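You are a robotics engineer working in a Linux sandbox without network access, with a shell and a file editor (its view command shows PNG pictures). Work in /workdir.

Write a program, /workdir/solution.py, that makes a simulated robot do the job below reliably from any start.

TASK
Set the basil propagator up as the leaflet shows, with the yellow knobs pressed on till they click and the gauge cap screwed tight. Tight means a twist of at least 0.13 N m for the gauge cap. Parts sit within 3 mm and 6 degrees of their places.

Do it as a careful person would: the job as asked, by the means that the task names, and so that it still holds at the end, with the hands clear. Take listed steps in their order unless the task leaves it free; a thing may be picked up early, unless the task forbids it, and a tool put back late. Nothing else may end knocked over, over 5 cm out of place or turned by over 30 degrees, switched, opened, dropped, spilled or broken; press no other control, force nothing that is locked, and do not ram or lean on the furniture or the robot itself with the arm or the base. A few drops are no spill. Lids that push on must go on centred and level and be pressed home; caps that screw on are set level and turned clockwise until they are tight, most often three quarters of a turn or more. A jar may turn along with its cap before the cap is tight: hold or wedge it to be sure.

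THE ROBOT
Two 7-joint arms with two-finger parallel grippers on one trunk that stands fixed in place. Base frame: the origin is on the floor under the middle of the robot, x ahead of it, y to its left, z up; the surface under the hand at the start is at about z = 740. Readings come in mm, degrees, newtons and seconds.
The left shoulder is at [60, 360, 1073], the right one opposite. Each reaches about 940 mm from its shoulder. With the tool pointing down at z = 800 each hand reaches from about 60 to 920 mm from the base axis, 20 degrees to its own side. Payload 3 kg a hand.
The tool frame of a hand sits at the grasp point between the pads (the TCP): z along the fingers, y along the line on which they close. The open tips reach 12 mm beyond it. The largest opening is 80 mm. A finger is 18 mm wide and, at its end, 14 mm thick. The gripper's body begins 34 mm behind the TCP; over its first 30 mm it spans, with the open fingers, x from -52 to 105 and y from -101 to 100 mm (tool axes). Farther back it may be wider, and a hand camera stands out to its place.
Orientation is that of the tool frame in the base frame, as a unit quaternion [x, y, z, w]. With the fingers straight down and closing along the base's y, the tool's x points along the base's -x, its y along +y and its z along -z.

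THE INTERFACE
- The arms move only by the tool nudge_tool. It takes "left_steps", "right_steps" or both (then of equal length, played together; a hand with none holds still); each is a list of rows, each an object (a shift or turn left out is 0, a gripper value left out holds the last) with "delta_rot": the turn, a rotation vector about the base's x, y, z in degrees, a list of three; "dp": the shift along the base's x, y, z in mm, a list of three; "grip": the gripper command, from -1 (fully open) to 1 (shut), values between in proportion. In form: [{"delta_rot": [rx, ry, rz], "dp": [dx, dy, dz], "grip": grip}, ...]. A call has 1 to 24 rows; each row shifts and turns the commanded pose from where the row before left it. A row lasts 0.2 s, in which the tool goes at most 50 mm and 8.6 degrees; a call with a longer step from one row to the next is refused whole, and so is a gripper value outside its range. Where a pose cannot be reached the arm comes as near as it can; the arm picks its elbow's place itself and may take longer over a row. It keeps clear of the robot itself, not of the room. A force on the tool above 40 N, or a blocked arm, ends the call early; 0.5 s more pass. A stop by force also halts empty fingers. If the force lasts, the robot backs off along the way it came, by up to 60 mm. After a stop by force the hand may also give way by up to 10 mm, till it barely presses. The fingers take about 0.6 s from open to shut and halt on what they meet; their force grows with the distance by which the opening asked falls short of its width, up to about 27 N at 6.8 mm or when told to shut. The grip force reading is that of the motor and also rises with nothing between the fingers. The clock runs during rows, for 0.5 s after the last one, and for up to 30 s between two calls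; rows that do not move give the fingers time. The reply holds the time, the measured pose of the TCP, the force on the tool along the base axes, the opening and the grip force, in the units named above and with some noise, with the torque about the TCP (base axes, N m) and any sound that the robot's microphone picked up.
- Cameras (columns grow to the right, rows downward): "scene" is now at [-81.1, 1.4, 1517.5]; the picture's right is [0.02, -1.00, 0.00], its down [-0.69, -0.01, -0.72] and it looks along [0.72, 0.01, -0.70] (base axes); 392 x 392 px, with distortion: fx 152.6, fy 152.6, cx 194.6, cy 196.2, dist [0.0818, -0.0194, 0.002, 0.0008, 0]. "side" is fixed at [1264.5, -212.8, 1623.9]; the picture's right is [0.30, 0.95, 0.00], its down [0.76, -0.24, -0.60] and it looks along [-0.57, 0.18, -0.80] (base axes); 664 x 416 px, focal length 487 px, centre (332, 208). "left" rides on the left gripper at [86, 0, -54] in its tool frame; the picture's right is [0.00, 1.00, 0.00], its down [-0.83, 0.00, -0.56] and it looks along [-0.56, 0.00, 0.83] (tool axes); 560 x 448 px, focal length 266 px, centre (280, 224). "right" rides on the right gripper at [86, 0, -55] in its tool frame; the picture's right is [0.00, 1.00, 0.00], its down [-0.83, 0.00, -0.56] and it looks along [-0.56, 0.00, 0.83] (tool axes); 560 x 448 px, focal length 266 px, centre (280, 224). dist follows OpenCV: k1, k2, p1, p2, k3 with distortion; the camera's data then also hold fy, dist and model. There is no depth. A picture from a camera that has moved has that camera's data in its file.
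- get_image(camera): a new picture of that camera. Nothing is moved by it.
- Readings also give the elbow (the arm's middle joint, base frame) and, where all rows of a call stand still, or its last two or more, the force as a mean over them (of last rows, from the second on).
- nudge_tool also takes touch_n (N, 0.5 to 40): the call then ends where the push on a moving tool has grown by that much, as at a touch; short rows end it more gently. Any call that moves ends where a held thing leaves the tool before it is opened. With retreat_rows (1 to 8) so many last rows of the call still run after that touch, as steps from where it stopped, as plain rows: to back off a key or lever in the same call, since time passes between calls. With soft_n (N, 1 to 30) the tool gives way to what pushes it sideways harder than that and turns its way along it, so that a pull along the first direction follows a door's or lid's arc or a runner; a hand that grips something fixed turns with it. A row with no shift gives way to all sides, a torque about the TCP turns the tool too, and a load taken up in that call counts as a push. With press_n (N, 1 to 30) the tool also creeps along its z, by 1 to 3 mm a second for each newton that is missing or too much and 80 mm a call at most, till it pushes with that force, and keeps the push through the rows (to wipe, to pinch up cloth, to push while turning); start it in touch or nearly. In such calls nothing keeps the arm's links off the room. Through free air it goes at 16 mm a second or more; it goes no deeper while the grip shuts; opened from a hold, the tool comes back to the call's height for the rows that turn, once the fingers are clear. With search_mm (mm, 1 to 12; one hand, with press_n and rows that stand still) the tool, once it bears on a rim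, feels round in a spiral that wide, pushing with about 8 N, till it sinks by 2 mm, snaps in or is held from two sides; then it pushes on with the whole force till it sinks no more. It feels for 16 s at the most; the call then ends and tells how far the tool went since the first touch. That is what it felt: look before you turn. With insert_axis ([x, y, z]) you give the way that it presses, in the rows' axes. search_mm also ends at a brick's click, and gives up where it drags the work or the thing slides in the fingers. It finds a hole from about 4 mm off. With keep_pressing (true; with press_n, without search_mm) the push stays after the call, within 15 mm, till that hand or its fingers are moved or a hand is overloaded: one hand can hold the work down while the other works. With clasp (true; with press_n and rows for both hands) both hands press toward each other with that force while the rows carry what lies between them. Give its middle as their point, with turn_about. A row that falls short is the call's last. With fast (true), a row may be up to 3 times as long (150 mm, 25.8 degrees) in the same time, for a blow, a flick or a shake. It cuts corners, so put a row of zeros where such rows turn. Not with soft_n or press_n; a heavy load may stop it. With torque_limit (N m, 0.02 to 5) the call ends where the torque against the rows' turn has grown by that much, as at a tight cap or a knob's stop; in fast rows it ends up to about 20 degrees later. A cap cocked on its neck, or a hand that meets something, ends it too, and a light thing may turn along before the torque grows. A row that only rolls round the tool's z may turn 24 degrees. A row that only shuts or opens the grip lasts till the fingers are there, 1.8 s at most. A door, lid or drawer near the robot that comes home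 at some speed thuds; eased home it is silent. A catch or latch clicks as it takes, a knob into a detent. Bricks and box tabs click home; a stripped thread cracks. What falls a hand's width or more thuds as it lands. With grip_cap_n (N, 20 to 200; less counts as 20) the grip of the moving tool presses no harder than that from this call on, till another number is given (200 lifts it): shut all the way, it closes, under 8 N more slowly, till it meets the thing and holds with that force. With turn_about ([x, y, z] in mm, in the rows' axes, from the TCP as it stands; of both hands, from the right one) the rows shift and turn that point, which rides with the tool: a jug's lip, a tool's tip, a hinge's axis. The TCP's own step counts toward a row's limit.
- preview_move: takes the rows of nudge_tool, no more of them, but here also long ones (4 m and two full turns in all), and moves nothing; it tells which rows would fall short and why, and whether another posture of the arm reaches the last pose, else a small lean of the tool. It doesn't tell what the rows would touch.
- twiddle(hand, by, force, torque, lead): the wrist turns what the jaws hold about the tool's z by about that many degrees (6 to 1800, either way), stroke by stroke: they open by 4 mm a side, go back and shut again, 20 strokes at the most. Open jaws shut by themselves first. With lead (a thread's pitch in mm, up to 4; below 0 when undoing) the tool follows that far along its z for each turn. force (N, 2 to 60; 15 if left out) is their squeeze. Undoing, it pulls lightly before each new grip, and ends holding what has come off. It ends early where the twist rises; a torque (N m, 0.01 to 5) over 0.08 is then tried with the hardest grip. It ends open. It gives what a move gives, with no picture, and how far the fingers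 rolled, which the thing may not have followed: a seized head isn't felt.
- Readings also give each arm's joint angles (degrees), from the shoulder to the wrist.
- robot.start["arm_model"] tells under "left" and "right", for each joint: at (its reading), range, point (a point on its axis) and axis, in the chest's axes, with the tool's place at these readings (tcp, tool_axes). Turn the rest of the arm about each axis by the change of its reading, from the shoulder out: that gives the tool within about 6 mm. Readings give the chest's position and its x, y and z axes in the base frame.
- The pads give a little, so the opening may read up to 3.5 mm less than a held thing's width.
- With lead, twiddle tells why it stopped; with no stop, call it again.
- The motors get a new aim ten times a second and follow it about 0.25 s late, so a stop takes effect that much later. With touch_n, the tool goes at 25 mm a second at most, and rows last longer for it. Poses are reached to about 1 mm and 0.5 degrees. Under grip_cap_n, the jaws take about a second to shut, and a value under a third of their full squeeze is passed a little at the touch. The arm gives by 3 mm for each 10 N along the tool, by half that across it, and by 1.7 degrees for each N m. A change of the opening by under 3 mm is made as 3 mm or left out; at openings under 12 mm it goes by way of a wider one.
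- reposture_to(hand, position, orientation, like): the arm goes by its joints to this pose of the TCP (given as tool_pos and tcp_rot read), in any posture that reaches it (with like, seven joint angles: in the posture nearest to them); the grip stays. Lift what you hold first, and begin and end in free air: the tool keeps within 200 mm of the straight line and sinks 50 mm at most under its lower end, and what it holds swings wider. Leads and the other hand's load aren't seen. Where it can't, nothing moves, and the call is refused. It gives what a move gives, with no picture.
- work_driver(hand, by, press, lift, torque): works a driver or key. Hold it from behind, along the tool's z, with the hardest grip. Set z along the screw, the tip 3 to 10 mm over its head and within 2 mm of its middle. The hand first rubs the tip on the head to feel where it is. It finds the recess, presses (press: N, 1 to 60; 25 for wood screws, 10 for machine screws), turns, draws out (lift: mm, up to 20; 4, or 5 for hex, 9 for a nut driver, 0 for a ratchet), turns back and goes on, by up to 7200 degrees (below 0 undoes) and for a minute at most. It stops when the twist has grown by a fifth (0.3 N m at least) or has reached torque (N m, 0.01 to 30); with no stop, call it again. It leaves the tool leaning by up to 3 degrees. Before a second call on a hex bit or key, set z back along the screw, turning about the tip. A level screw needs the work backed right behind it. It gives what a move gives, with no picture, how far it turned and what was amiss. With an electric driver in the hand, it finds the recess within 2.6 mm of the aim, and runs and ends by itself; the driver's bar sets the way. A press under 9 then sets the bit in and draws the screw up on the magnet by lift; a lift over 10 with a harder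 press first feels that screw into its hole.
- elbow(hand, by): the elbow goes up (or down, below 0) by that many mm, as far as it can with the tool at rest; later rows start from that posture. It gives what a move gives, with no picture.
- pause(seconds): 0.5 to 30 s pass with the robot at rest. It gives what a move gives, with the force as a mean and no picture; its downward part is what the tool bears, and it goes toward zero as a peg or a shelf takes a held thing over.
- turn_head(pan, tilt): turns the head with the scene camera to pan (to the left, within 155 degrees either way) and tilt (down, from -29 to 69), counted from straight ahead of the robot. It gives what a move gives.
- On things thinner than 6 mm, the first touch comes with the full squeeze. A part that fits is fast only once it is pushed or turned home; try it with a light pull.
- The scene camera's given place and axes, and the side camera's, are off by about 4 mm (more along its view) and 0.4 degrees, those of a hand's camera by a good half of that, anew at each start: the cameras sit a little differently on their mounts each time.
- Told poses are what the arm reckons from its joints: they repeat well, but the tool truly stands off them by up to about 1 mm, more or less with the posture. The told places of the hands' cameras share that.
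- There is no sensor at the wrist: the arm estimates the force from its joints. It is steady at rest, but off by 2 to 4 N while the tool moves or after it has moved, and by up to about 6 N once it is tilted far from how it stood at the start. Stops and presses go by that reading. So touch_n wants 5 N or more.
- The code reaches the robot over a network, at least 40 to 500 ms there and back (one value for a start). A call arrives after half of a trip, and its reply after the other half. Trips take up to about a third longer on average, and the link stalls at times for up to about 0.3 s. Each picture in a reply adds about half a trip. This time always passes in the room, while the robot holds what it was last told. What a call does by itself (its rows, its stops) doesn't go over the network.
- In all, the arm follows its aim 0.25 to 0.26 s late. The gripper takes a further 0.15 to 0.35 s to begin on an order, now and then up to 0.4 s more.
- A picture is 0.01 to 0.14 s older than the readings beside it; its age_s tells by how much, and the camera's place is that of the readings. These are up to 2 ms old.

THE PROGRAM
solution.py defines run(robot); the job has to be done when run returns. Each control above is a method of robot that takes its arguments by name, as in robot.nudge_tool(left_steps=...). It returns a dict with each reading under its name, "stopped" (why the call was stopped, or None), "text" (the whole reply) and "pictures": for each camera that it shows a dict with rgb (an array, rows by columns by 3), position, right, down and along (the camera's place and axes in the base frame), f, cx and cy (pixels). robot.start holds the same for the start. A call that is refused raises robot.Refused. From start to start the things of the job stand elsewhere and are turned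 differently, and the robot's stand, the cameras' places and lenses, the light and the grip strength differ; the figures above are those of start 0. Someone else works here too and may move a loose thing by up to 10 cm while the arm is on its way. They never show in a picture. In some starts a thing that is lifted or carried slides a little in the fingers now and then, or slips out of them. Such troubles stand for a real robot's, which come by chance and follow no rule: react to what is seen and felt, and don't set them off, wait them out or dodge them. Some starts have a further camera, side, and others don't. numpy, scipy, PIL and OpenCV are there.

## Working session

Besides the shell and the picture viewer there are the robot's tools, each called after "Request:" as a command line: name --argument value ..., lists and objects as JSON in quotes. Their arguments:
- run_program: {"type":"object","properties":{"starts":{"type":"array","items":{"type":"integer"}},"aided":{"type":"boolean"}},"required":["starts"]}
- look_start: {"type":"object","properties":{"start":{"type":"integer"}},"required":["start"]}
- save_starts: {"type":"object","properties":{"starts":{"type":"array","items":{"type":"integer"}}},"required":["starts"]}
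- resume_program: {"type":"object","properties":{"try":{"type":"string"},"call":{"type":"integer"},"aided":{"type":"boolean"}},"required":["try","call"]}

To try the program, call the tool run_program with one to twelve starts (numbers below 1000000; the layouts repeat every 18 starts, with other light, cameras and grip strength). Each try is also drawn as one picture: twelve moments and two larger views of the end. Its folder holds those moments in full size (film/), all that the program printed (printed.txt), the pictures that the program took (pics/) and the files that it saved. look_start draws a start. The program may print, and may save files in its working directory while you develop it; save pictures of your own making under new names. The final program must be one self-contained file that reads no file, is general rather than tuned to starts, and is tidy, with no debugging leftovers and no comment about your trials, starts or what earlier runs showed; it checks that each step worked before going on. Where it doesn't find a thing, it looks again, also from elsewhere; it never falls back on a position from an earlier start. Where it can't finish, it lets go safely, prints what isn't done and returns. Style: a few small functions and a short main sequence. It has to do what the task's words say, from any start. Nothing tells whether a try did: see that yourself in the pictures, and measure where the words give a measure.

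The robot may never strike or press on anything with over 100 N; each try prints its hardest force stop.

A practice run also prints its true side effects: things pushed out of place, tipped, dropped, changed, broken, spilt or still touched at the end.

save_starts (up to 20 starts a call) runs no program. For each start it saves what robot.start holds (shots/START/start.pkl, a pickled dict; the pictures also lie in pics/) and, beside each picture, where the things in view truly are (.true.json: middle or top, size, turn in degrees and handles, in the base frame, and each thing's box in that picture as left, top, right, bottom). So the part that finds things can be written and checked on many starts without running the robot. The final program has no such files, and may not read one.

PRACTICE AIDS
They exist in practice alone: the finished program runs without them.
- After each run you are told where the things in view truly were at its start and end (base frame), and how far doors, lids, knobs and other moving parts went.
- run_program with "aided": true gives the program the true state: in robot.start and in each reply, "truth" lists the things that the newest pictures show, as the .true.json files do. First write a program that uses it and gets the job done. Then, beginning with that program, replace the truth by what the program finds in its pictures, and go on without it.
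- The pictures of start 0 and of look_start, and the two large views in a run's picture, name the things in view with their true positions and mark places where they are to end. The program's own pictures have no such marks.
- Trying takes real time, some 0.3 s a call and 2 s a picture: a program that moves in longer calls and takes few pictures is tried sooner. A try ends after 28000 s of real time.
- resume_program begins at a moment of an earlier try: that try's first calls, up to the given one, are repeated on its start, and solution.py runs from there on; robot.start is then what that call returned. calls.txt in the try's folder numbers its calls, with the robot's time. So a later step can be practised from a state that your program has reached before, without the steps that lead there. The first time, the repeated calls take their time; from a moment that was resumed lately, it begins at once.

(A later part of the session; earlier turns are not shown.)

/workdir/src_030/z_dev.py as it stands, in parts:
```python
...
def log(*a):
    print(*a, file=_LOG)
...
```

Request:
run_program --starts '[260,261,262,263,264,265,266,267]' --aided true

```text
start 260: the program ran to its end; ended at 2455 s after 1537 calls; force stops 0; side effects: herb plug1 is still touched; picture: runs/031_start260/film.png
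truly, at the start (base frame, mm): propagator tank middle [672.0, -47.0, 778.0], turned -100.0 degrees; planting deck middle [679.0, 243.0, 758.0], turned -89.0 degrees; level float middle [859.0, 295.0, 796.0], turned -89.0 degrees; seedling pot middle [612.0, -275.0, 766.0], turned -91.0 degrees; basil seedling middle [610.0, -357.0, 780.0], turned 179.0 degrees; clear dome middle [608.0, -442.0, 776.0], turned -91.0 degrees; seedling pot middle [690.0, -277.0, 766.0], turned -91.0 degrees; basil seedling middle [688.0, -359.0, 780.0], turned -146.0 degrees; clear dome middle [686.0, -444.0, 776.0], turned -91.0 degrees; seedling pot middle [768.0, -279.0, 766.0], turned -91.0 degrees; basil seedling middle [766.0, -361.0, 780.0], turned -111.0 degrees; clear dome middle [764.0, -446.0, 776.0], turned -91.0 degrees; seedling pot middle [846.0, -281.0, 766.0], turned -91.0 degrees; basil seedling middle [844.0, -363.0, 780.0], turned -76.0 degrees; clear dome middle [842.0, -448.0, 776.0], turned -91.0 degrees; locking knob middle [813.0, 369.0, 751.0], turned -158.0 degrees
truly, at the end (base frame, mm): propagator tank middle [635.0, -41.0, 778.0], turned -90.0 degrees; planting deck middle [635.0, -41.0, 814.0], turned -90.0 degrees; level float middle [859.0, 295.0, 796.0], turned -89.0 degrees; seedling pot middle [592.0, -94.0, 794.0], turned -161.0 degrees; basil seedling middle [640.0, -260.0, 780.0], turned -159.0 degrees; clear dome middle [608.0, -442.0, 776.0], turned -91.0 degrees; seedling pot middle [676.0, -94.0, 794.0], turned -106.0 degrees; basil seedling middle [617.0, -333.0, 790.0], turned -143.0 degrees; clear dome middle [686.0, -444.0, 776.0], turned -91.0 degrees; seedling pot middle [593.0, 13.0, 794.0], turned -172.0 degrees; basil seedling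 middle [697.0, -290.0, 780.0], turned -103.0 degrees; clear dome middle [764.0, -446.0, 776.0], turned -91.0 degrees; seedling pot middle [675.0, 12.0, 794.0], turned -105.0 degrees; basil seedling middle [796.0, -304.0, 780.0], turned 97.0 degrees; clear dome middle [842.0, -448.0, 776.0], turned -91.0 degrees; locking knob middle [813.0, 369.0, 751.0], turned -158.0 degrees
Trouble: the pot is not where it was seen.
CRASH TimeoutError: practice time is up

start 261: the program ran to its end; ended at 2613 s after 1455 calls; force stops 0; side effects: herb plug1 broken; herb plug0 is still touched; picture: runs/031_start261/film.png
truly, at the start (base frame, mm): propagator tank middle [761.0, -92.0, 778.0], turned -162.0 degrees; planting deck middle [653.0, 192.0, 758.0], turned -88.0 degrees; level float middle [831.0, 248.0, 796.0], turned -88.0 degrees; seedling pot middle [625.0, -309.0, 766.0], turned -94.0 degrees; basil seedling middle [620.0, -391.0, 780.0], turned 176.0 degrees; clear dome middle [615.0, -476.0, 776.0], turned -94.0 degrees; seedling pot middle [703.0, -314.0, 766.0], turned -94.0 degrees; basil seedling middle [698.0, -396.0, 780.0], turned -149.0 degrees; clear dome middle [692.0, -481.0, 776.0], turned -94.0 degrees; seedling pot middle [781.0, -319.0, 766.0], turned -94.0 degrees; basil seedling middle [776.0, -401.0, 780.0], turned -114.0 degrees; clear dome middle [770.0, -485.0, 776.0], turned -94.0 degrees; seedling pot middle [858.0, -324.0, 766.0], turned -94.0 degrees; basil seedling middle [853.0, -405.0, 780.0], turned -79.0 degrees; clear dome middle [848.0, -490.0, 776.0], turned -94.0 degrees; locking knob middle [908.0, 258.0, 747.0], turned 150.0 degrees
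truly, at the end (base frame, mm): propagator tank middle [626.0, -89.0, 778.0], turned -90.0 degrees; planting deck middle [627.0, -89.0, 814.0], turned -90.0 degrees; level float middle [831.0, 248.0, 796.0], turned -88.0 degrees; seedling pot middle [668.0, -37.0, 794.0], turned -20.0 degrees; basil seedling middle [678.0, -372.0, 791.0], turned -97.0 degrees; clear dome middle [615.0, -475.0, 776.0], turned -94.0 degrees; seedling pot middle [668.0, -143.0, 794.0], turned -158.0 degrees; basil seedling middle [714.0, -293.0, 766.0], turned -76.0 degrees; clear dome middle [693.0, -480.0, 776.0], turned -94.0 degrees; seedling pot middle [587.0, -36.0, 794.0], turned -156.0 degrees; basil seedling middle [769.0, -359.0, 780.0], turned -1.0 degrees; clear dome middle [770.0, -485.0, 776.0], turned -94.0 degrees; seedling pot middle [585.0, -143.0, 794.0], turned -53.0 degrees; basil seedling middle [631.0, -313.0, 780.0], turned -43.0 degrees; clear dome middle [848.0, -490.0, 776.0], turned -94.0 degrees; locking knob middle [908.0, 258.0, 747.0], turned 150.0 degrees
Trouble: the seedling does not stay in the fingers.
CRASH TimeoutError: practice time is up

start 262: the program ran to its end; ended at 2391 s after 1650 calls; force stops 0; side effects: none; picture: runs/031_start262/film.png
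truly, at the start (base frame, mm): propagator tank middle [766.0, 4.0, 778.0], turned -21.0 degrees; planting deck middle [656.0, 297.0, 758.0], turned -92.0 degrees; level float middle [837.0, 341.0, 796.0], turned -92.0 degrees; seedling pot middle [584.0, -217.0, 766.0], turned -90.0 degrees; basil seedling middle [584.0, -299.0, 780.0], turned 180.0 degrees; clear dome middle [583.0, -384.0, 776.0], turned -90.0 degrees; seedling pot middle [662.0, -217.0, 766.0], turned -90.0 degrees; basil seedling middle [662.0, -299.0, 780.0], turned -145.0 degrees; clear dome middle [661.0, -384.0, 776.0], turned -90.0 degrees; seedling pot middle [740.0, -217.0, 766.0], turned -90.0 degrees; basil seedling middle [740.0, -299.0, 780.0], turned -110.0 degrees; clear dome middle [739.0, -384.0, 776.0], turned -90.0 degrees; seedling pot middle [818.0, -217.0, 766.0], turned -90.0 degrees; basil seedling middle [818.0, -299.0, 780.0], turned -75.0 degrees; clear dome middle [817.0, -384.0, 776.0], turned -90.0 degrees; locking knob middle [783.0, 319.0, 751.0], turned -4.0 degrees
truly, at the end (base frame, mm): propagator tank middle [613.0, 3.0, 778.0], turned 90.0 degrees; planting deck middle [614.0, 3.0, 814.0], turned -90.0 degrees; level float middle [844.0, 326.0, 796.0], turned -80.0 degrees; seedling pot middle [655.0, -49.0, 794.0], turned -48.0 degrees; basil seedling middle [589.0, -223.0, 780.0], turned -139.0 degrees; clear dome middle [583.0, -384.0, 776.0], turned -90.0 degrees; seedling pot middle [574.0, 56.0, 794.0], turned -104.0 degrees; basil seedling middle [811.0, -275.0, 780.0], turned -155.0 degrees; clear dome middle [661.0, -384.0, 776.0], turned -90.0 degrees; seedling pot middle [572.0, -51.0, 794.0], turned -131.0 degrees; basil seedling middle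 [755.0, -221.0, 780.0], turned 31.0 degrees; clear dome middle [739.0, -384.0, 776.0], turned -90.0 degrees; seedling pot middle [655.0, 57.0, 794.0], turned -100.0 degrees; basil seedling middle [637.0, -280.0, 761.0], turned 132.0 degrees; clear dome middle [817.0, -384.0, 776.0], turned -90.0 degrees; locking knob middle [791.0, 277.0, 753.0], turned -63.0 degrees
Trouble: the deck is not in the fingers.
Trouble: the deck is not in the fingers.
Trouble: there is no room to put the seedling down.
Trouble: there is no room to put the seedling down.
Trouble: there is no room to put the seedling down.
Trouble: there is no room to put the seedling down.
Trouble: there is no room to put the seedling down.
Trouble: there is no room to put the seedling down.
Trouble: there is no room to put the seedling down.
Trouble: there is no room to put the seedling down.
Trouble: there is no room to put the seedling down.
CRASH TimeoutError: practice time is up

start 263: the program ran to its end; ended at 2428 s after 1521 calls; force stops 0; side effects: none; picture: runs/031_start263/film.png
truly, at the start (base frame, mm): propagator tank middle [809.0, -38.0, 778.0], turned -84.0 degrees; planting deck middle [661.0, 252.0, 758.0], turned -93.0 degrees; level float middle [843.0, 292.0, 796.0], turned -93.0 degrees; seedling pot middle [624.0, -265.0, 766.0], turned -84.0 degrees; basil seedling middle [632.0, -347.0, 780.0], turned -174.0 degrees; clear dome middle [641.0, -432.0, 776.0], turned -84.0 degrees; seedling pot middle [701.0, -257.0, 766.0], turned -84.0 degrees; basil seedling middle [710.0, -339.0, 780.0], turned -139.0 degrees; clear dome middle [718.0, -424.0, 776.0], turned -84.0 degrees; seedling pot middle [779.0, -249.0, 766.0], turned -84.0 degrees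; basil seedling middle [787.0, -331.0, 780.0], turned -104.0 degrees; clear dome middle [796.0, -416.0, 776.0], turned -84.0 degrees; seedling pot middle [857.0, -242.0, 766.0], turned -84.0 degrees; basil seedling middle [865.0, -323.0, 780.0], turned -69.0 degrees; clear dome middle [874.0, -408.0, 776.0], turned -84.0 degrees; locking knob middle [786.0, 292.0, 751.0], turned 156.0 degrees
truly, at the end (base frame, mm): propagator tank middle [644.0, -37.0, 778.0], turned -90.0 degrees; planting deck middle [644.0, -37.0, 814.0], turned -90.0 degrees; level float middle [843.0, 292.0, 796.0], turned -93.0 degrees; seedling pot middle [685.0, 15.0, 794.0], turned -13.0 degrees; basil seedling middle [764.0, -263.0, 780.0], turned -91.0 degrees; clear dome middle [641.0, -432.0, 776.0], turned -84.0 degrees; seedling pot middle [686.0, -91.0, 794.0], turned -90.0 degrees; basil seedling middle [687.0, -317.0, 780.0], turned -52.0 degrees; clear dome middle [718.0, -424.0, 776.0], turned -84.0 degrees; seedling pot middle [602.0, 15.0, 794.0], turned -109.0 degrees; basil seedling middle [629.0, -270.0, 780.0], turned -146.0 degrees; clear dome middle [796.0, -416.0, 776.0], turned -84.0 degrees; seedling pot middle [603.0, -91.0, 794.0], turned -46.0 degrees; basil seedling middle [865.0, -323.0, 780.0], turned -69.0 degrees; clear dome middle [874.0, -408.0, 776.0], turned -84.0 degrees; locking knob middle [786.0, 292.0, 751.0], turned 156.0 degrees
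Trouble: the tank is not where it was seen.
CRASH TimeoutError: practice time is up

start 264: the program ran to its end; ended at 2516 s after 1342 calls; force stops 0; side effects: none; picture: runs/031_start264/film.png
truly, at the start (base frame, mm): propagator tank middle [838.0, -54.0, 778.0], turned -100.0 degrees; planting deck middle [659.0, 237.0, 758.0], turned -89.0 degrees; level float middle [838.0, 290.0, 796.0], turned -89.0 degrees; seedling pot middle [620.0, -258.0, 766.0], turned -92.0 degrees; basil seedling middle [618.0, -340.0, 780.0], turned 178.0 degrees; clear dome middle [615.0, -425.0, 776.0], turned -92.0 degrees; seedling pot middle [698.0, -261.0, 766.0], turned -92.0 degrees; basil seedling middle [695.0, -343.0, 780.0], turned -147.0 degrees; clear dome middle [693.0, -428.0, 776.0], turned -92.0 degrees; seedling pot middle [776.0, -263.0, 766.0], turned -92.0 degrees; basil seedling middle [773.0, -345.0, 780.0], turned -112.0 degrees; clear dome middle [771.0, -430.0, 776.0], turned -92.0 degrees; seedling pot middle [854.0, -265.0, 766.0], turned -92.0 degrees; basil seedling middle [851.0, -347.0, 780.0], turned -77.0 degrees; clear dome middle [849.0, -432.0, 776.0], turned -92.0 degrees; locking knob middle [910.0, 240.0, 747.0], turned -78.0 degrees
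truly, at the end (base frame, mm): propagator tank middle [637.0, -53.0, 778.0], turned -90.0 degrees; planting deck middle [637.0, -52.0, 814.0], turned -90.0 degrees; level float middle [838.0, 290.0, 796.0], turned -89.0 degrees; seedling pot middle [678.0, 0.0, 794.0], turned -22.0 degrees; basil seedling middle [624.0, -317.0, 780.0], turned 91.0 degrees; clear dome middle [615.0, -425.0, 776.0], turned -92.0 degrees; seedling pot middle [678.0, -106.0, 794.0], turned -99.0 degrees; basil seedling middle [762.0, -258.0, 780.0], turned -139.0 degrees; clear dome middle [693.0, -428.0, 776.0], turned -92.0 degrees; seedling pot middle [596.0, 0.0, 794.0], turned -166.0 degrees; basil seedling middle [683.0, -246.0, 780.0], turned -116.0 degrees; clear dome middle [771.0, -430.0, 776.0], turned -92.0 degrees; seedling pot middle [597.0, -107.0, 794.0], turned -103.0 degrees; basil seedling middle [848.0, -271.0, 780.0], turned 38.0 degrees; clear dome middle [849.0, -432.0, 776.0], turned -92.0 degrees; locking knob middle [910.0, 240.0, 747.0], turned -78.0 degrees
CRASH TimeoutError: practice time is up

start 265: the program ran to its end; ended at 2438 s after 1528 calls; force stops 1, the hardest at 40 N; side effects: none; picture: runs/031_start265/film.png
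truly, at the start (base frame, mm): propagator tank middle [785.0, -23.0, 778.0], turned 174.0 degrees; planting deck middle [648.0, 234.0, 758.0], turned -89.0 degrees; level float middle [827.0, 288.0, 796.0], turned -89.0 degrees; seedling pot middle [619.0, -253.0, 766.0], turned -97.0 degrees; basil seedling middle [609.0, -335.0, 780.0], turned 173.0 degrees; clear dome middle [599.0, -419.0, 776.0], turned -97.0 degrees; seedling pot middle [696.0, -263.0, 766.0], turned -97.0 degrees; basil seedling middle [686.0, -344.0, 780.0], turned -152.0 degrees; clear dome middle [676.0, -428.0, 776.0], turned -97.0 degrees; seedling pot middle [774.0, -272.0, 766.0], turned -97.0 degrees; basil seedling middle [764.0, -353.0, 780.0], turned -117.0 degrees; clear dome middle [754.0, -438.0, 776.0], turned -97.0 degrees; seedling pot middle [851.0, -281.0, 766.0], turned -97.0 degrees; basil seedling middle [841.0, -363.0, 780.0], turned -82.0 degrees; clear dome middle [831.0, -447.0, 776.0], turned -97.0 degrees; locking knob middle [892.0, 260.0, 747.0], turned 36.0 degrees
truly, at the end (base frame, mm): propagator tank middle [625.0, -56.0, 778.0], turned -90.0 degrees; planting deck middle [626.0, -56.0, 814.0], turned -90.0 degrees; level float middle [826.0, 290.0, 796.0], turned -89.0 degrees; seedling pot middle [668.0, -3.0, 794.0], turned -23.0 degrees; basil seedling middle [747.0, -250.0, 780.0], turned -99.0 degrees; clear dome middle [599.0, -419.0, 776.0], turned -97.0 degrees; seedling pot middle [585.0, -108.0, 794.0], turned 43.0 degrees; basil seedling middle [641.0, -274.0, 780.0], turned -166.0 degrees; clear dome middle [662.0, -371.0, 776.0], turned -102.0 degrees; seedling pot middle [667.0, -109.0, 794.0], turned 168.0 degrees; basil seedling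 middle [758.0, -371.0, 761.0], turned 33.0 degrees; clear dome middle [716.0, -430.0, 776.0], turned -86.0 degrees; seedling pot middle [586.0, -2.0, 794.0], turned -159.0 degrees; basil seedling middle [838.0, -337.0, 780.0], turned -170.0 degrees; clear dome middle [831.0, -447.0, 776.0], turned -97.0 degrees; locking knob middle [892.0, 260.0, 747.0], turned 36.0 degrees
Trouble: the pot is not where it was seen.
Trouble: no pot is to be found.
Trouble: there is no room to put the dome down.
Trouble: there is no room to put the seedling down.
Trouble: there is no room to put the dome down.
Trouble: there is no room to put the seedling down.
Trouble: there is no room to put the dome down.
CRASH TimeoutError: practice time is up

start 266: the program ran to its end; ended at 2481 s after 1595 calls; force stops 0; side effects: none; picture: runs/031_start266/film.png
truly, at the start (base frame, mm): propagator tank middle [694.0, -78.0, 778.0], turned 9.0 degrees; planting deck middle [681.0, 241.0, 758.0], turned -91.0 degrees; level float middle [862.0, 288.0, 796.0], turned -91.0 degrees; seedling pot middle [601.0, -262.0, 766.0], turned -91.0 degrees; basil seedling middle [599.0, -344.0, 780.0], turned 179.0 degrees; clear dome middle [597.0, -429.0, 776.0], turned -91.0 degrees; seedling pot middle [679.0, -264.0, 766.0], turned -91.0 degrees; basil seedling middle [677.0, -346.0, 780.0], turned -146.0 degrees; clear dome middle [675.0, -431.0, 776.0], turned -91.0 degrees; seedling pot middle [757.0, -266.0, 766.0], turned -91.0 degrees; basil seedling middle [755.0, -348.0, 780.0], turned -111.0 degrees; clear dome middle [753.0, -433.0, 776.0], turned -91.0 degrees; seedling pot middle [835.0, -268.0, 766.0], turned -91.0 degrees; basil seedling middle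 [833.0, -350.0, 780.0], turned -76.0 degrees; clear dome middle [831.0, -435.0, 776.0], turned -91.0 degrees; locking knob middle [895.0, 338.0, 751.0], turned -57.0 degrees
truly, at the end (base frame, mm): propagator tank middle [632.0, -53.0, 778.0], turned 90.0 degrees; planting deck middle [631.0, -53.0, 814.0], turned -90.0 degrees; level float middle [862.0, 288.0, 796.0], turned -91.0 degrees; seedling pot middle [672.0, -107.0, 794.0], turned -49.0 degrees; basil seedling middle [648.0, -293.0, 780.0], turned 177.0 degrees; clear dome middle [597.0, -429.0, 776.0], turned -91.0 degrees; seedling pot middle [591.0, -1.0, 794.0], turned -107.0 degrees; basil seedling middle [677.0, -346.0, 780.0], turned -146.0 degrees; clear dome middle [675.0, -431.0, 776.0], turned -91.0 degrees; seedling pot middle [591.0, -107.0, 794.0], turned -143.0 degrees; basil seedling middle [829.0, -272.0, 780.0], turned -149.0 degrees; clear dome middle [753.0, -433.0, 776.0], turned -91.0 degrees; seedling pot middle [673.0, -2.0, 794.0], turned -110.0 degrees; basil seedling middle [720.0, -273.0, 780.0], turned 9.0 degrees; clear dome middle [831.0, -435.0, 776.0], turned -91.0 degrees; locking knob middle [895.0, 338.0, 751.0], turned -57.0 degrees
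CRASH TimeoutError: practice time is up

start 267: the program ran to its end; ended at 2430 s after 1631 calls; force stops 0; side effects: none; picture: runs/031_start267/film.png
truly, at the start (base frame, mm): propagator tank middle [736.0, -60.0, 778.0], turned 86.0 degrees; planting deck middle [665.0, 237.0, 758.0], turned -87.0 degrees; level float middle [843.0, 295.0, 796.0], turned -87.0 degrees; seedling pot middle [593.0, -273.0, 766.0], turned -91.0 degrees; basil seedling middle [592.0, -355.0, 780.0], turned 179.0 degrees; clear dome middle [591.0, -440.0, 776.0], turned -91.0 degrees; seedling pot middle [671.0, -274.0, 766.0], turned -91.0 degrees; basil seedling middle [670.0, -356.0, 780.0], turned -146.0 degrees; clear dome middle [669.0, -441.0, 776.0], turned -91.0 degrees; seedling pot middle [749.0, -275.0, 766.0], turned -91.0 degrees; basil seedling middle [748.0, -357.0, 780.0], turned -111.0 degrees; clear dome middle [747.0, -442.0, 776.0], turned -91.0 degrees; seedling pot middle [827.0, -276.0, 766.0], turned -91.0 degrees; basil seedling middle [826.0, -358.0, 780.0], turned -76.0 degrees; clear dome middle [825.0, -443.0, 776.0], turned -91.0 degrees; locking knob middle [864.0, 363.0, 751.0], turned 92.0 degrees
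truly, at the end (base frame, mm): propagator tank middle [621.0, -50.0, 778.0], turned 90.0 degrees; planting deck middle [621.0, -50.0, 814.0], turned -90.0 degrees; level float middle [843.0, 295.0, 796.0], turned -87.0 degrees; seedling pot middle [662.0, -102.0, 794.0], turned -47.0 degrees; basil seedling middle [819.0, -280.0, 780.0], turned -173.0 degrees; clear dome middle [591.0, -440.0, 776.0], turned -91.0 degrees; seedling pot middle [579.0, -102.0, 794.0], turned -142.0 degrees; basil seedling middle [684.0, -238.0, 764.0], turned -175.0 degrees; clear dome middle [669.0, -441.0, 776.0], turned -91.0 degrees; seedling pot middle [579.0, 2.0, 794.0], turned -103.0 degrees; basil seedling middle [755.0, -316.0, 780.0], turned -136.0 degrees; clear dome middle [747.0, -442.0, 776.0], turned -91.0 degrees; seedling pot middle [662.0, 4.0, 794.0], turned -106.0 degrees; basil seedling middle [597.0, -277.0, 780.0], turned -38.0 degrees; clear dome middle [825.0, -443.0, 776.0], turned -91.0 degrees; locking knob middle [864.0, 363.0, 751.0], turned 92.0 degrees
CRASH TimeoutError: practice time is up
```

```bash
cd /workdir; cat > tr3.py <<'E'
import sys,glob,re,math,collections
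st=collections.defaultdict(list)
for f in sorted(glob.glob(f'runs/{sys.argv[1]}*/log.txt')):
    row=[]; pin=[]; P='-'; outs=[]
    for i,l in enumerate(open(f),1):
        if l.startswith('FETCH'): pl=float(l.split('[')[1].split()[0]); row=[]; pin=[]; t0=[float(x) for x in l.split('[')[2].split(']')[0].split()]
        if l.startswith('PARAM'): P='/'.join(l.split()[1:])
        if l.startswith('pinch'): pin.append(l.split()[3])
        if l.startswith('cramped'): cr=float(l.split()[3])
        if l.startswith('TRUTH'):
            m=re.match(r"TRUTH (\S+) .*?\[(.*?)\] tilt (\S+) size .*?\] \[(.*?)\]",l)
            row.append(int(m[3]))
            if m[1][0]=='d':
                st[P].append((row[0],row[1],row[2]))
                outs.append(f"{i}:{P} l{pl:.0f} n{len(pin)} w{pin[-1]} {row[0]}>{row[1]}>{row[2]}")
    print(f.split('/')[1][9:],' | '.join(outs))
for P in sorted(st): print(P,len(st[P]),'ok',sum(r[2]<5 for r in st[P]),'a',sorted(r[0] for r in st[P]),'b',sorted(r[1] for r in st[P]))
E
python3 tr3.py 031
```

```text
260 
261 
262 1392:44/3 l-25 n5 w32.6 48>44>87 | 1572:44/0 l-25 n2 w33.0 80>80>87
263 
264 
265 
266 
267 
44/0 1 ok 0 a [80] b [80]
44/3 1 ok 0 a [48] b [44]
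```

```bash
cd /workdir; ls; wc -l src/*; cat build.sh; ls tries 2>/dev/null | tail -5
```

```text
__pycache__
build.sh
caltest.py
core.py
core_016.py
dv.py
ed.py
ev.py
last.py
lg.sh
lg2.sh
lib0.py
meas.py
mont.py
pics
pt.py
runs
sg.py
sh2.py
shape.py
shots
solution.py
src
src_016
src_019
src_023
src_027
src_030
src_old
st.py
start0
summ.py
t_deck.py
t_ex.py
t_loc.py
t_rt.py
t_se.py
t_sh.py
t_thr.py
t_tray.py
t_zoom.py
tp.py
tp2.py
tq.py
tq2.py
tq3.py
tq4.py
tr.py
tr2.py
tr3.py
tv.py
v
x
zoom.py
   79 src/a_head.py
  110 src/b_parts.py
  205 src/c_see.py
  396 src/d_hand.py
  494 src/e_job.py
  142 src/f_steps.py
   81 src/z_dev.py
 1507 total
#!/bin/sh
cd /workdir; cat src/[a-y]_*.py > core.py
if [ "$1" = final ]; then cp core.py solution.py; else cat core.py src/z_dev.py $1 > solution.py; fi
python3 -m pyflakes core.py 2>/dev/null; python3 -m py_compile solution.py
```

```bash
cd /workdir; cat src/a_head.py src/b_parts.py
```

```text
"""Assemble the basil propagator in the order of its leaflet.

The right hand slides the tank to where both arms reach it. The left hand fits the deck, the
four knobs, the float and the gauge cap; the right hand fits the pots, seedlings and domes.
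Parts are found by fitting their outlines to the pictures of the hand cameras.
Units are mm, degrees and newtons. A pose is (x, y, z, yaw, tip about x, tip about y).
"""
from contextlib import suppress
from copy import copy
from dataclasses import dataclass, field, replace
from functools import cache
from itertools import product

import cv2
import numpy as np
from scipy.ndimage import gaussian_filter1d, map_coordinates
from scipy.spatial.transform import Rotation

TABLE, TRAY, RIM, DECK_TOP = 740.0, 744.0, 800.0, 805.0
UP = np.array([0.0, 0.0, 1.0])


class Trouble(Exception):
    """A step that could not be done."""


def require(condition, trouble):
    if not condition:
        raise Trouble(trouble)


def turn(x=0.0, y=0.0, z=0.0):
    return Rotation.from_rotvec([x, y, z], degrees=True).as_matrix()


def pose_at(x, y, z, yaw=0.0):
    return np.array([x, y, z, yaw, 0.0, 0.0])


def axes_of(pose):
    return turn(pose[4], pose[5]) @ turn(z=pose[3])


def direction(vector):
    return float(np.degrees(np.arctan2(vector[1], vector[0])))


def tipped(tilt, heading):
    """The tips about x and y that tilt the top of a part toward a heading."""
    return tilt * turn(z=heading)[:2, 1]


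def pose_of(position, axes):
    top = axes[:, 2]
    tips = tipped(direction((top[2], np.hypot(top[0], top[1]))), direction(top))
    return np.r_[position, direction(turn(*tips).T @ axes[:, 0]), tips]


def tilt_of(pose):
    return abs(wrap(np.hypot(pose[4], pose[5])))


def upright(pose):
    return tilt_of(pose) < 8


def placed(points, pose):
    """Points of a part, given from the middle of its foot, in the base frame."""
    return np.asarray(points) @ axes_of(pose).T + pose[:3]


def apart(a, b):
    return float(np.hypot(a[0] - b[0], a[1] - b[1]))


def wrap(angle, period=360.0):
    return (angle + period / 2) % period - period / 2


# ---------------------------------------------------------------- the parts

COLOURS = {'light': (0.33, 0.33, 0.33), 'dim': (-0.33, -0.33, -0.33), 'black': (0.5, -0.2, -1.0),
           'yellow': (0.5, 0.3, -0.8), 'red': (1.0, -0.6, -0.4), 'green': (-1.0, 2.0, -1.0),
           'blue': (-1.0, 0.0, 1.0), 'brown': (1.0, -0.3, -1.2)}


def ring(radius, z, x=0.0, y=0.0):
    a = np.linspace(0, 2 * np.pi, 32, endpoint=False)
    return np.c_[x + radius * np.cos(a), y + radius * np.sin(a), np.full(32, z)]


def corners(x, y):
    return [(x, y), (x, -y), (-x, -y), (-x, y)]


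def oblong(length, width, radius, z):
    return np.vstack([ring(radius, z, x, y) for x, y in corners(length / 2 - radius, width / 2 - radius)])


@dataclass
class Piece:
    """A convex piece of a part, spanned by level loops, or a hole that is seen through all its loops."""
    colour: str
    loops: list
    hole: bool = False


@dataclass(eq=False)
class Part:
    name: str
    pieces: list
    columns: list       # (x, y, radius, height) of upright cylinders that enclose it
    grasp: float        # height of the fingertips over its foot when it is held
    width: float        # its width there
    rests: tuple = (0,)     # tilts at which it can rest on a flat floor
    upturned: tuple = None  # grasp and width when it stands on its head, if they differ
    round: bool = True


@dataclass(eq=False)
class Thing:
    part: Part
    pose: np.ndarray


STUDS, POT_HOLES = corners(103, 68), corners(53, 41)
TANK = Part('tank', [Piece('green', [oblong(228, 158, 14, 60), oblong(227, 157, 14, 4)])]
            + [Piece('green', [ring(3.2, 60, *s), ring(3.2, 73, *s), ring(2, 76, *s)]) for s in STUDS],
            [(x, y, 16, 65) for x in range(-100, 101, 25) for y in range(-66, 67, 22) if abs(x) > 90 or abs(y) > 60],
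            0, 0, round=False)
TANK_WALL = (77.5, 0, 36)      # where the TCP holds the tank, from its middle
DECK = Part('deck', [Piece('light', [oblong(230, 160, 0.1, 5), oblong(230, 160, 0.1, 0)])]
            + [Piece('dim', [ring(22.5, 5, *h), ring(22.5, -0.7, *h)], True) for h in POT_HOLES]
            + [Piece('dim', [ring(4.2, 5, *s)], True) for s in STUDS],
            [(0, 0, 14.5, 28)], 10, 30, round=False)
STUD = Part('stud', [Piece('green', [ring(3.2, 0), ring(3.2, 8), ring(2, 11)])], [(0, 0, 3.2, 11)], 0, 0)
KNOB = Part('knob', [Piece('yellow', [ring(9, 0), ring(9, 13.7), ring(8, 14.7)]), Piece('dim', [ring(3.4, 0)], True)],
            [(0, 0, 9, 15)], 3.5, 18, (0, 90, 180))
FLOAT = Part('float', [Piece('red', [ring(6, 82.5), ring(6, 96), ring(5, 97.5)]), Piece('red', [ring(3, 30), ring(3, 82.5)]),
                       Piece('light', [ring(10, 0), ring(10, 25.5), ring(3, 30)])], [(0, 0, 10, 30), (0, 0, 6, 98)], 86.5, 12, (0, 93))
FLOAT_HEAD = Part('float', FLOAT.pieces[:1], FLOAT.columns, 0, 0)
TRAY_RIM = Part('tray', [Piece('dim', [oblong(320, 274, 14, 6), oblong(320, 274, 14, -2)])],
                [(x, y, 2, 8) for x in range(-162, 163, 6) for y in range(-138, 139, 6) if abs(x) > 160 or abs(y) > 136],
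                0, 0, round=False)
HOLDER = Part('holder', [], [(0, 0, 20, 18)], 0, 0)
CAP = Part('gauge cap', [Piece('blue', [ring(19, 0), ring(19, 15)]), Piece('blue', [ring(12.9, 54.6), ring(12.9, 57)])],
           [(0, 0, 19, 15), (0, 0, 13, 58)], 35, 28, (0, 98, 180), (2, 38))
POT = Part('pot', [Piece('black', [ring(25.1, 33.7), ring(25.1, 44), ring(24, 45)]), Piece('dim', [ring(19.7, 45)], True),
                   Piece('black', [ring(18.8, 0), ring(20, 33.7)])], [(0, 0, 25.5, 45)], 34.5, 51, (0, 79, 180), (8, 40))
POT_RIM = Part('pot', POT.pieces[:2], POT.columns, 0, 0)
SEEDLING = Part('seedling', [Piece('brown', [ring(14.7, 0.5), ring(16.9, 50)])], [(0, 0, 17, 73)], 41, 34.2, (0, 88))
DOME = Part('dome', [Piece('dim', [ring(7, 50), ring(7, 61), ring(6, 62)]),
                     Piece('light', [ring(29.5, 0), ring(29.5, 45), ring(27, 49)])], [(0, 0, 30, 52), (0, 0, 7, 64)], 53, 14, (0, 90, 149), (2, 59))


def points_of(part):
    return np.vstack([loop for piece in part.pieces for loop in piece.loops])


def lowest(part, pose):
    return placed(points_of(part), pose)[:, 2].min()


def middle(part, pose):
    return placed((0, 0, points_of(part)[:, 2].max() / 2), pose)


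def hold_on(part, pose):
    """The height over its foot to which the pads reach along a part, and its width there."""
    return part.upturned if part.upturned and tilt_of(pose) > 120 else (part.grasp, part.width)


def tipping_angle(part):
    points = points_of(part)
    return direction((points[:, 2].max() / 2, points[points[:, 2] < 1, 0].max()))


def resting(part, axes, spot):
    """The pose of a part that is turned as `axes` tells and touches the floor with its middle over a spot."""
    pose = pose_of((0, 0, 0), axes)
    return pose_of(spot[:3] - np.r_[middle(part, pose)[:2], lowest(part, pose)], axes)


def squashed(part, width):
    """The part as it looks when the fingers press it to a width along its y."""
    scale = [1, min(1.0, (width + 0.5) / part.width) if part is POT else 1, 1]
    return replace(part, pieces=[replace(piece, loops=[loop * scale for loop in piece.loops]) for piece in part.pieces])
```

```bash
cd /workdir; cat src/c_see.py
```

```text
# ---------------------------------------------------------------- seeing

# By how much a fit may change each value of a pose.
SHIFT, FLAT, FREE = [3, 3, 0, 0, 0, 0], [3, 3, 0, 1.5, 0, 0], [3, 3, 3, 1.5, 1.5, 1.5]


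def finger_points(opening):
    """Convex pieces of the two fingers, in the tool frame."""
    levels = [(11, 10, -1.5, 15.5), (-10.5, 11, -1.5, 18), (-25, 12.5, 9, 27), (-40, 12.5, 9, 27)]
    return [np.array([(sx * x, side * (opening / 2 + y), z) for z, x, *ys in pair for y in ys for sx in (-1, 1)])
            for side in (-1, 1) for pair in zip(levels, levels[1:])]


class View:
    """A picture of a hand camera. `mount` is the camera's offset from its told place."""

    def __init__(self, picture, tcp, axes, opening, mount):
        self.picture, self.mount = picture, mount
        rgb = picture['rgb'].astype(np.float32) + 8
        tint = rgb[::4, ::4].reshape(-1, 3) / rgb[::4, ::4].reshape(-1, 3).mean(1, keepdims=True)
        self.rgb = rgb / np.median(tint[np.ptp(tint, axis=1) <= np.quantile(np.ptp(tint, axis=1), 0.4)], axis=0)
        self.level = cv2.GaussianBlur(self.rgb.max(2), (0, 0), 3)
        u, _, vt = np.linalg.svd(np.array([picture[k] for k in ('right', 'down', 'along')]).T)
        self.axes = u @ vt
        self.clear = np.pad(np.ones(np.subtract(self.level.shape, 6), np.uint8), 3)
        self.cover([piece @ axes.T + tcp for piece in finger_points(opening)])

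    def cover(self, bodies):
        hidden = np.zeros_like(self.clear)
        for body in bodies:
            cv2.fillConvexPoly(hidden, cv2.convexHull(self.project(body).round().astype(np.int32)), 1)
        self.clear = self.clear * (1 - cv2.dilate(hidden, np.ones((5, 5), np.uint8)))

    def without(self, things):
        """The same view, blind where these things stand."""
        view = copy(self)
        view.cover([placed(np.vstack([ring(radius + 1, z, x, y) for x, y, radius, top in thing.part.columns for z in (0, top)]), thing.pose)
                    for thing in things])
        return view

    def project(self, points, mount=None):
        mount = self.mount if mount is None else mount
        p = self.picture
        q = ((points - p['position']) @ self.axes - mount[:3]) @ turn(*mount[3:])
        q = q[..., :2] / np.maximum(q[..., 2:], 5.0)
        return q * p['f'] + [p['cx'] - 0.5, p['cy'] - 0.5]

    def shade(self, colour):
        return self.rgb @ np.array(COLOURS[colour], np.float32)


def sample(image, pixels, order=1):
    return map_coordinates(image, [pixels[..., 1], pixels[..., 0]], order=order)


def contour(body, flat):
    """Evenly spaced points round the picture `flat` of a convex body, with their outward normals."""
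    hull = cv2.convexHull(flat, returnPoints=False).ravel()
    sides = flat[np.roll(hull, -1)] - flat[hull]
    length = np.linalg.norm(sides, axis=1)
    along = np.linspace(0, length.sum(), int(np.clip(length.sum() / 2.5, 12, 240)), endpoint=False)
    k = np.minimum(np.searchsorted(np.cumsum(length), along, side='right'), len(hull) - 1)
    share = (along - np.cumsum(length)[k] + length[k]) / length[k]
    return (body[hull[k]] + share[:, None] * (body[np.roll(hull, -1)[k]] - body[hull[k]]),
            np.c_[sides[k, 1], -sides[k, 0]] / length[k, None])


def outline(view, part, pose):
    """Yield each piece with the visible points of its contour and the normals that lead off its colour."""
    eye = (view.picture['position'] - pose[:3]) @ axes_of(pose)[:, 2]
    pieces = [p for p in part.pieces if not p.hole or (eye > p.loops[0][0, 2]) == (p.loops[0][0, 2] > 0)]
    bodies = [(piece, body) for piece in pieces for body in (piece.loops if piece.hole else [np.vstack(piece.loops)])]
    flats = [view.project(placed(body, pose)).astype(np.float32) for _, body in bodies]
    for (piece, body), flat in zip(bodies, flats):
        points, normals = contour(body, flat)
        pixels = view.project(placed(points, pose))
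        keep = sample(view.clear, pixels, 0) > 0
        for (other, _), cover in zip(bodies, flats):
            if cover is not flat and (other is piece and body is not piece.loops[0] or other.colour == piece.colour and not (other.hole or piece.hole)):
                cover = cv2.convexHull(cover)
                depth = np.array([cv2.pointPolygonTest(cover, tuple(map(float, p)), True) for p in pixels])
                keep &= depth > 0 if piece.hole else depth < -1
        yield piece, points[keep], normals[keep]


def find_edges(view, part, pose, reach):
    """Contour points, their normals, the nearby edges in the picture and how strong those are."""
    steps = np.arange(-reach - 2, reach + 2.1, 0.5)
    found = []
    for piece, points, normals in outline(view, part, pose):
        pixels = view.project(placed(points, pose))
        profile = sample(view.shade(piece.colour), pixels[:, None] + steps[:, None] * normals[:, None])
        slope = -gaussian_filter1d(profile, 1.6, axis=1, order=1, mode='nearest')
        best = (slope * (1 - 0.3 * (steps / reach) ** 2))[:, 4:-4].argmax(1) + 4
        a, b, c = (slope[np.arange(len(best)), best + i] for i in (-1, 0, 1))
        offset = steps[best] + np.clip(0.25 * (a - c) / np.minimum(a - 2 * b + c, -1e-6), -0.5, 0.5)
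        strength = 7 * b / sample(view.level, pixels)
        found.append((points, normals, pixels + offset[:, None] * normals, np.clip(strength / 0.15 - 0.3, 0, 1)))
    return [np.concatenate(column) for column in zip(*found)]


def fit(views, part, pose, slack, reach=6, mount_slack=np.zeros(6)):
    """Fit a pose, and the camera's mount if it has slack, to the edges in the pictures.

    `slack` is the expected error of each value; zero holds it fixed. A last value takes up the
    bleeding of edges. Returns the pose and the share of the outline that lies on an edge."""
    start = np.r_[pose, views[0].mount, 0.0]
    slack = np.r_[slack, mount_slack, 0.3]
    free, values = np.flatnonzero(slack), start.copy()
    for span in (reach, reach, (reach + 2) / 2, 2, 2):
        edges = [find_edges(view, part, values[:6], span) for view in views]
        weight = np.concatenate([e[3] for e in edges])
        if len(weight) < 12:
            return pose, 0.0

        def misses(v):
            mount = v[6:12] if mount_slack.any() else None
            return np.concatenate([((view.project(placed(points, v[:6]), mount) - seen) * normals).sum(1)
                                   for view, (points, normals, seen, _) in zip(views, edges)]) + v[12]

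        for _ in range(3):
            miss = misses(values)
            slopes = np.array([(misses(values + 0.01 * np.eye(13)[i]) - miss) / 0.01 for i in free]).T
            w = weight / (1 + (miss / (0.35 * span)) ** 2)
            prior = 1 / slack[free] ** 2
            values[free] -= np.linalg.solve((slopes.T * w) @ slopes + np.diag(prior),
                                            (slopes.T * w) @ miss + prior * (values - start)[free])
        if mount_slack.any():
            views[0].mount[:] = values[6:12]
    return values[:6], float(np.mean(weight * (np.abs(misses(values)) < 1.0)))


def shows(view, part, pose):
    """Whether a picture shows the part at this very pose."""
    return fit([view], part, pose, [0.3, 0.3, 0, 0, 0, 0], 3)[1] > 0.35


def candidates(views, part, z, area, count):
    """The likeliest poses of an upright part in an area, by a filter matched to its loops."""
    cell = 2.0 if part.round else 3.0
    size = int(max(np.abs(np.vstack(part.pieces[0].loops)[:, :2]).max() * 1.3 + 8, 40) / cell)
    xs, ys = (np.arange(low - size * cell, high + size * cell, cell) for low, high in (area[:2], area[2:]))
    grid = np.stack(np.meshgrid(xs, ys, [0.0]), -1)[:, :, 0]
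    yaws = [0] if part.round else range(0, 180, 5)
    score = np.zeros((len(yaws), len(ys), len(xs)), np.float32)
    for piece in part.pieces if part.round else part.pieces[:1]:
        for loop in piece.loops[:2]:
            plan = 0
            for view in views:
                pixels = view.project(grid + (z + loop[0, 2]) * UP).astype(np.float32)
                tone = view.shade(piece.colour) / cv2.blur(view.level, (41, 41))
                plan = plan + cv2.remap(tone, pixels, None, cv2.INTER_LINEAR, borderMode=cv2.BORDER_REPLICATE)
            for i, yaw in enumerate(yaws):
                disc = np.zeros((2 * size + 1,) * 2, np.float32)
                shape = cv2.convexHull(np.int32(((loop @ turn(z=yaw).T)[:, :2] / cell + size) * 16))
                cv2.fillConvexPoly(disc, shape, 1.0, shift=4)
                kernel = cv2.GaussianBlur(disc, (0, 0), 0.7) - cv2.GaussianBlur(disc, (0, 0), 2.5)
                score[i] += cv2.filter2D(plan, -1, kernel / np.abs(kernel).sum())
    best = score.max(0)
    peaks = best >= cv2.dilate(best, np.ones((7, 7), np.uint8))
    peaks &= sum(sample(view.clear, view.project(grid + z * UP), 0) for view in views) > 0
    peaks[:size] = peaks[-size:] = peaks[:, :size] = peaks[:, -size:] = False
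    spots = sorted(zip(*np.nonzero(peaks)), key=lambda spot: -best[spot])[:count]
    return [pose_at(xs[c], ys[r], z, yaws[score[:, r, c].argmax()]) for r, c in spots]


def detect(views, part, z, area, count=1):
    """Up to `count` upright parts in an area (x from, x to, y from, y to), best match first."""
    slack = [5, 5, 0, 0 if part.round else 3, 0, 0]
    fits = [fit(views, part, pose, slack, 4 if part.round else 8) for pose in candidates(views, part, z, area, count + 4)]
    found = []
    for pose, match in sorted(fits, key=lambda f: -f[1]):
        if all(apart(pose, other[0]) > 15 for other in found):
            found.append((pose, match))
    return found


def guesses(view, part, tilt, area, floor):
    """The poses in which a part may rest at a tilt with a piece of it at a blot of that piece's colour."""
    eye = np.asarray(view.picture['position'])
    poses = [resting(part, turn(*tipped(tilt, heading)), floor * UP) for heading in range(0, 360 if tilt % 180 else 1, 20)]
    for piece in (piece for piece in part.pieces if not piece.hole):
        body = np.vstack(piece.loops)
        blot = replace(part, pieces=[Piece(piece.colour, [ring(body[:, 0].max(), 0)])])
        for spot, pose in product(candidates([view], blot, floor + part.width / 2, area, 4), poses):
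            centre, ray = placed(body.mean(0), pose), spot[:3] - eye
            yield pose + pose_at(*(eye + ray * (centre[2] - eye[2]) / ray[2] - centre))


def locate(views, part, area, floor):
    """The best match (pose, share) for a part that stands or lies in an area, whichever way up."""
    def evidence(pose, share=None):
        weight = np.concatenate([find_edges(view, part, pose, 4)[3] for view in views] + [[0]])
        return (weight.mean() if share is None else share) * np.sqrt(len(weight))

    fits, slack = [(pose_at(*area[::2], floor), 0.0)], [6, 6, 2, 0, 3, 3]
    for tilt in part.rests:
        starts = sorted((pose for view in views[:2] for pose in guesses(view, part, tilt, area, floor)), key=evidence)
        fits += [fit(views, part, pose, slack, 8) for pose in starts[-30 if tilt % 180 else -4:]]
    pose, _ = max(fits, key=lambda f: evidence(*f))
    foot, top = pose[:3], placed((0, 0, points_of(part)[:, 2].max()), pose)
    ends = [pose, pose_of(top, axes_of(pose) @ turn(180))] if 45 < tilt_of(pose) < 135 else []
    fits += [fit(views, part, end + pose_at(*shift * (top - foot)), slack, 6) for end in ends for shift in (-0.3, -0.15, 0, 0.15, 0.3)]
    return max(fits, key=lambda f: evidence(*f))
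```

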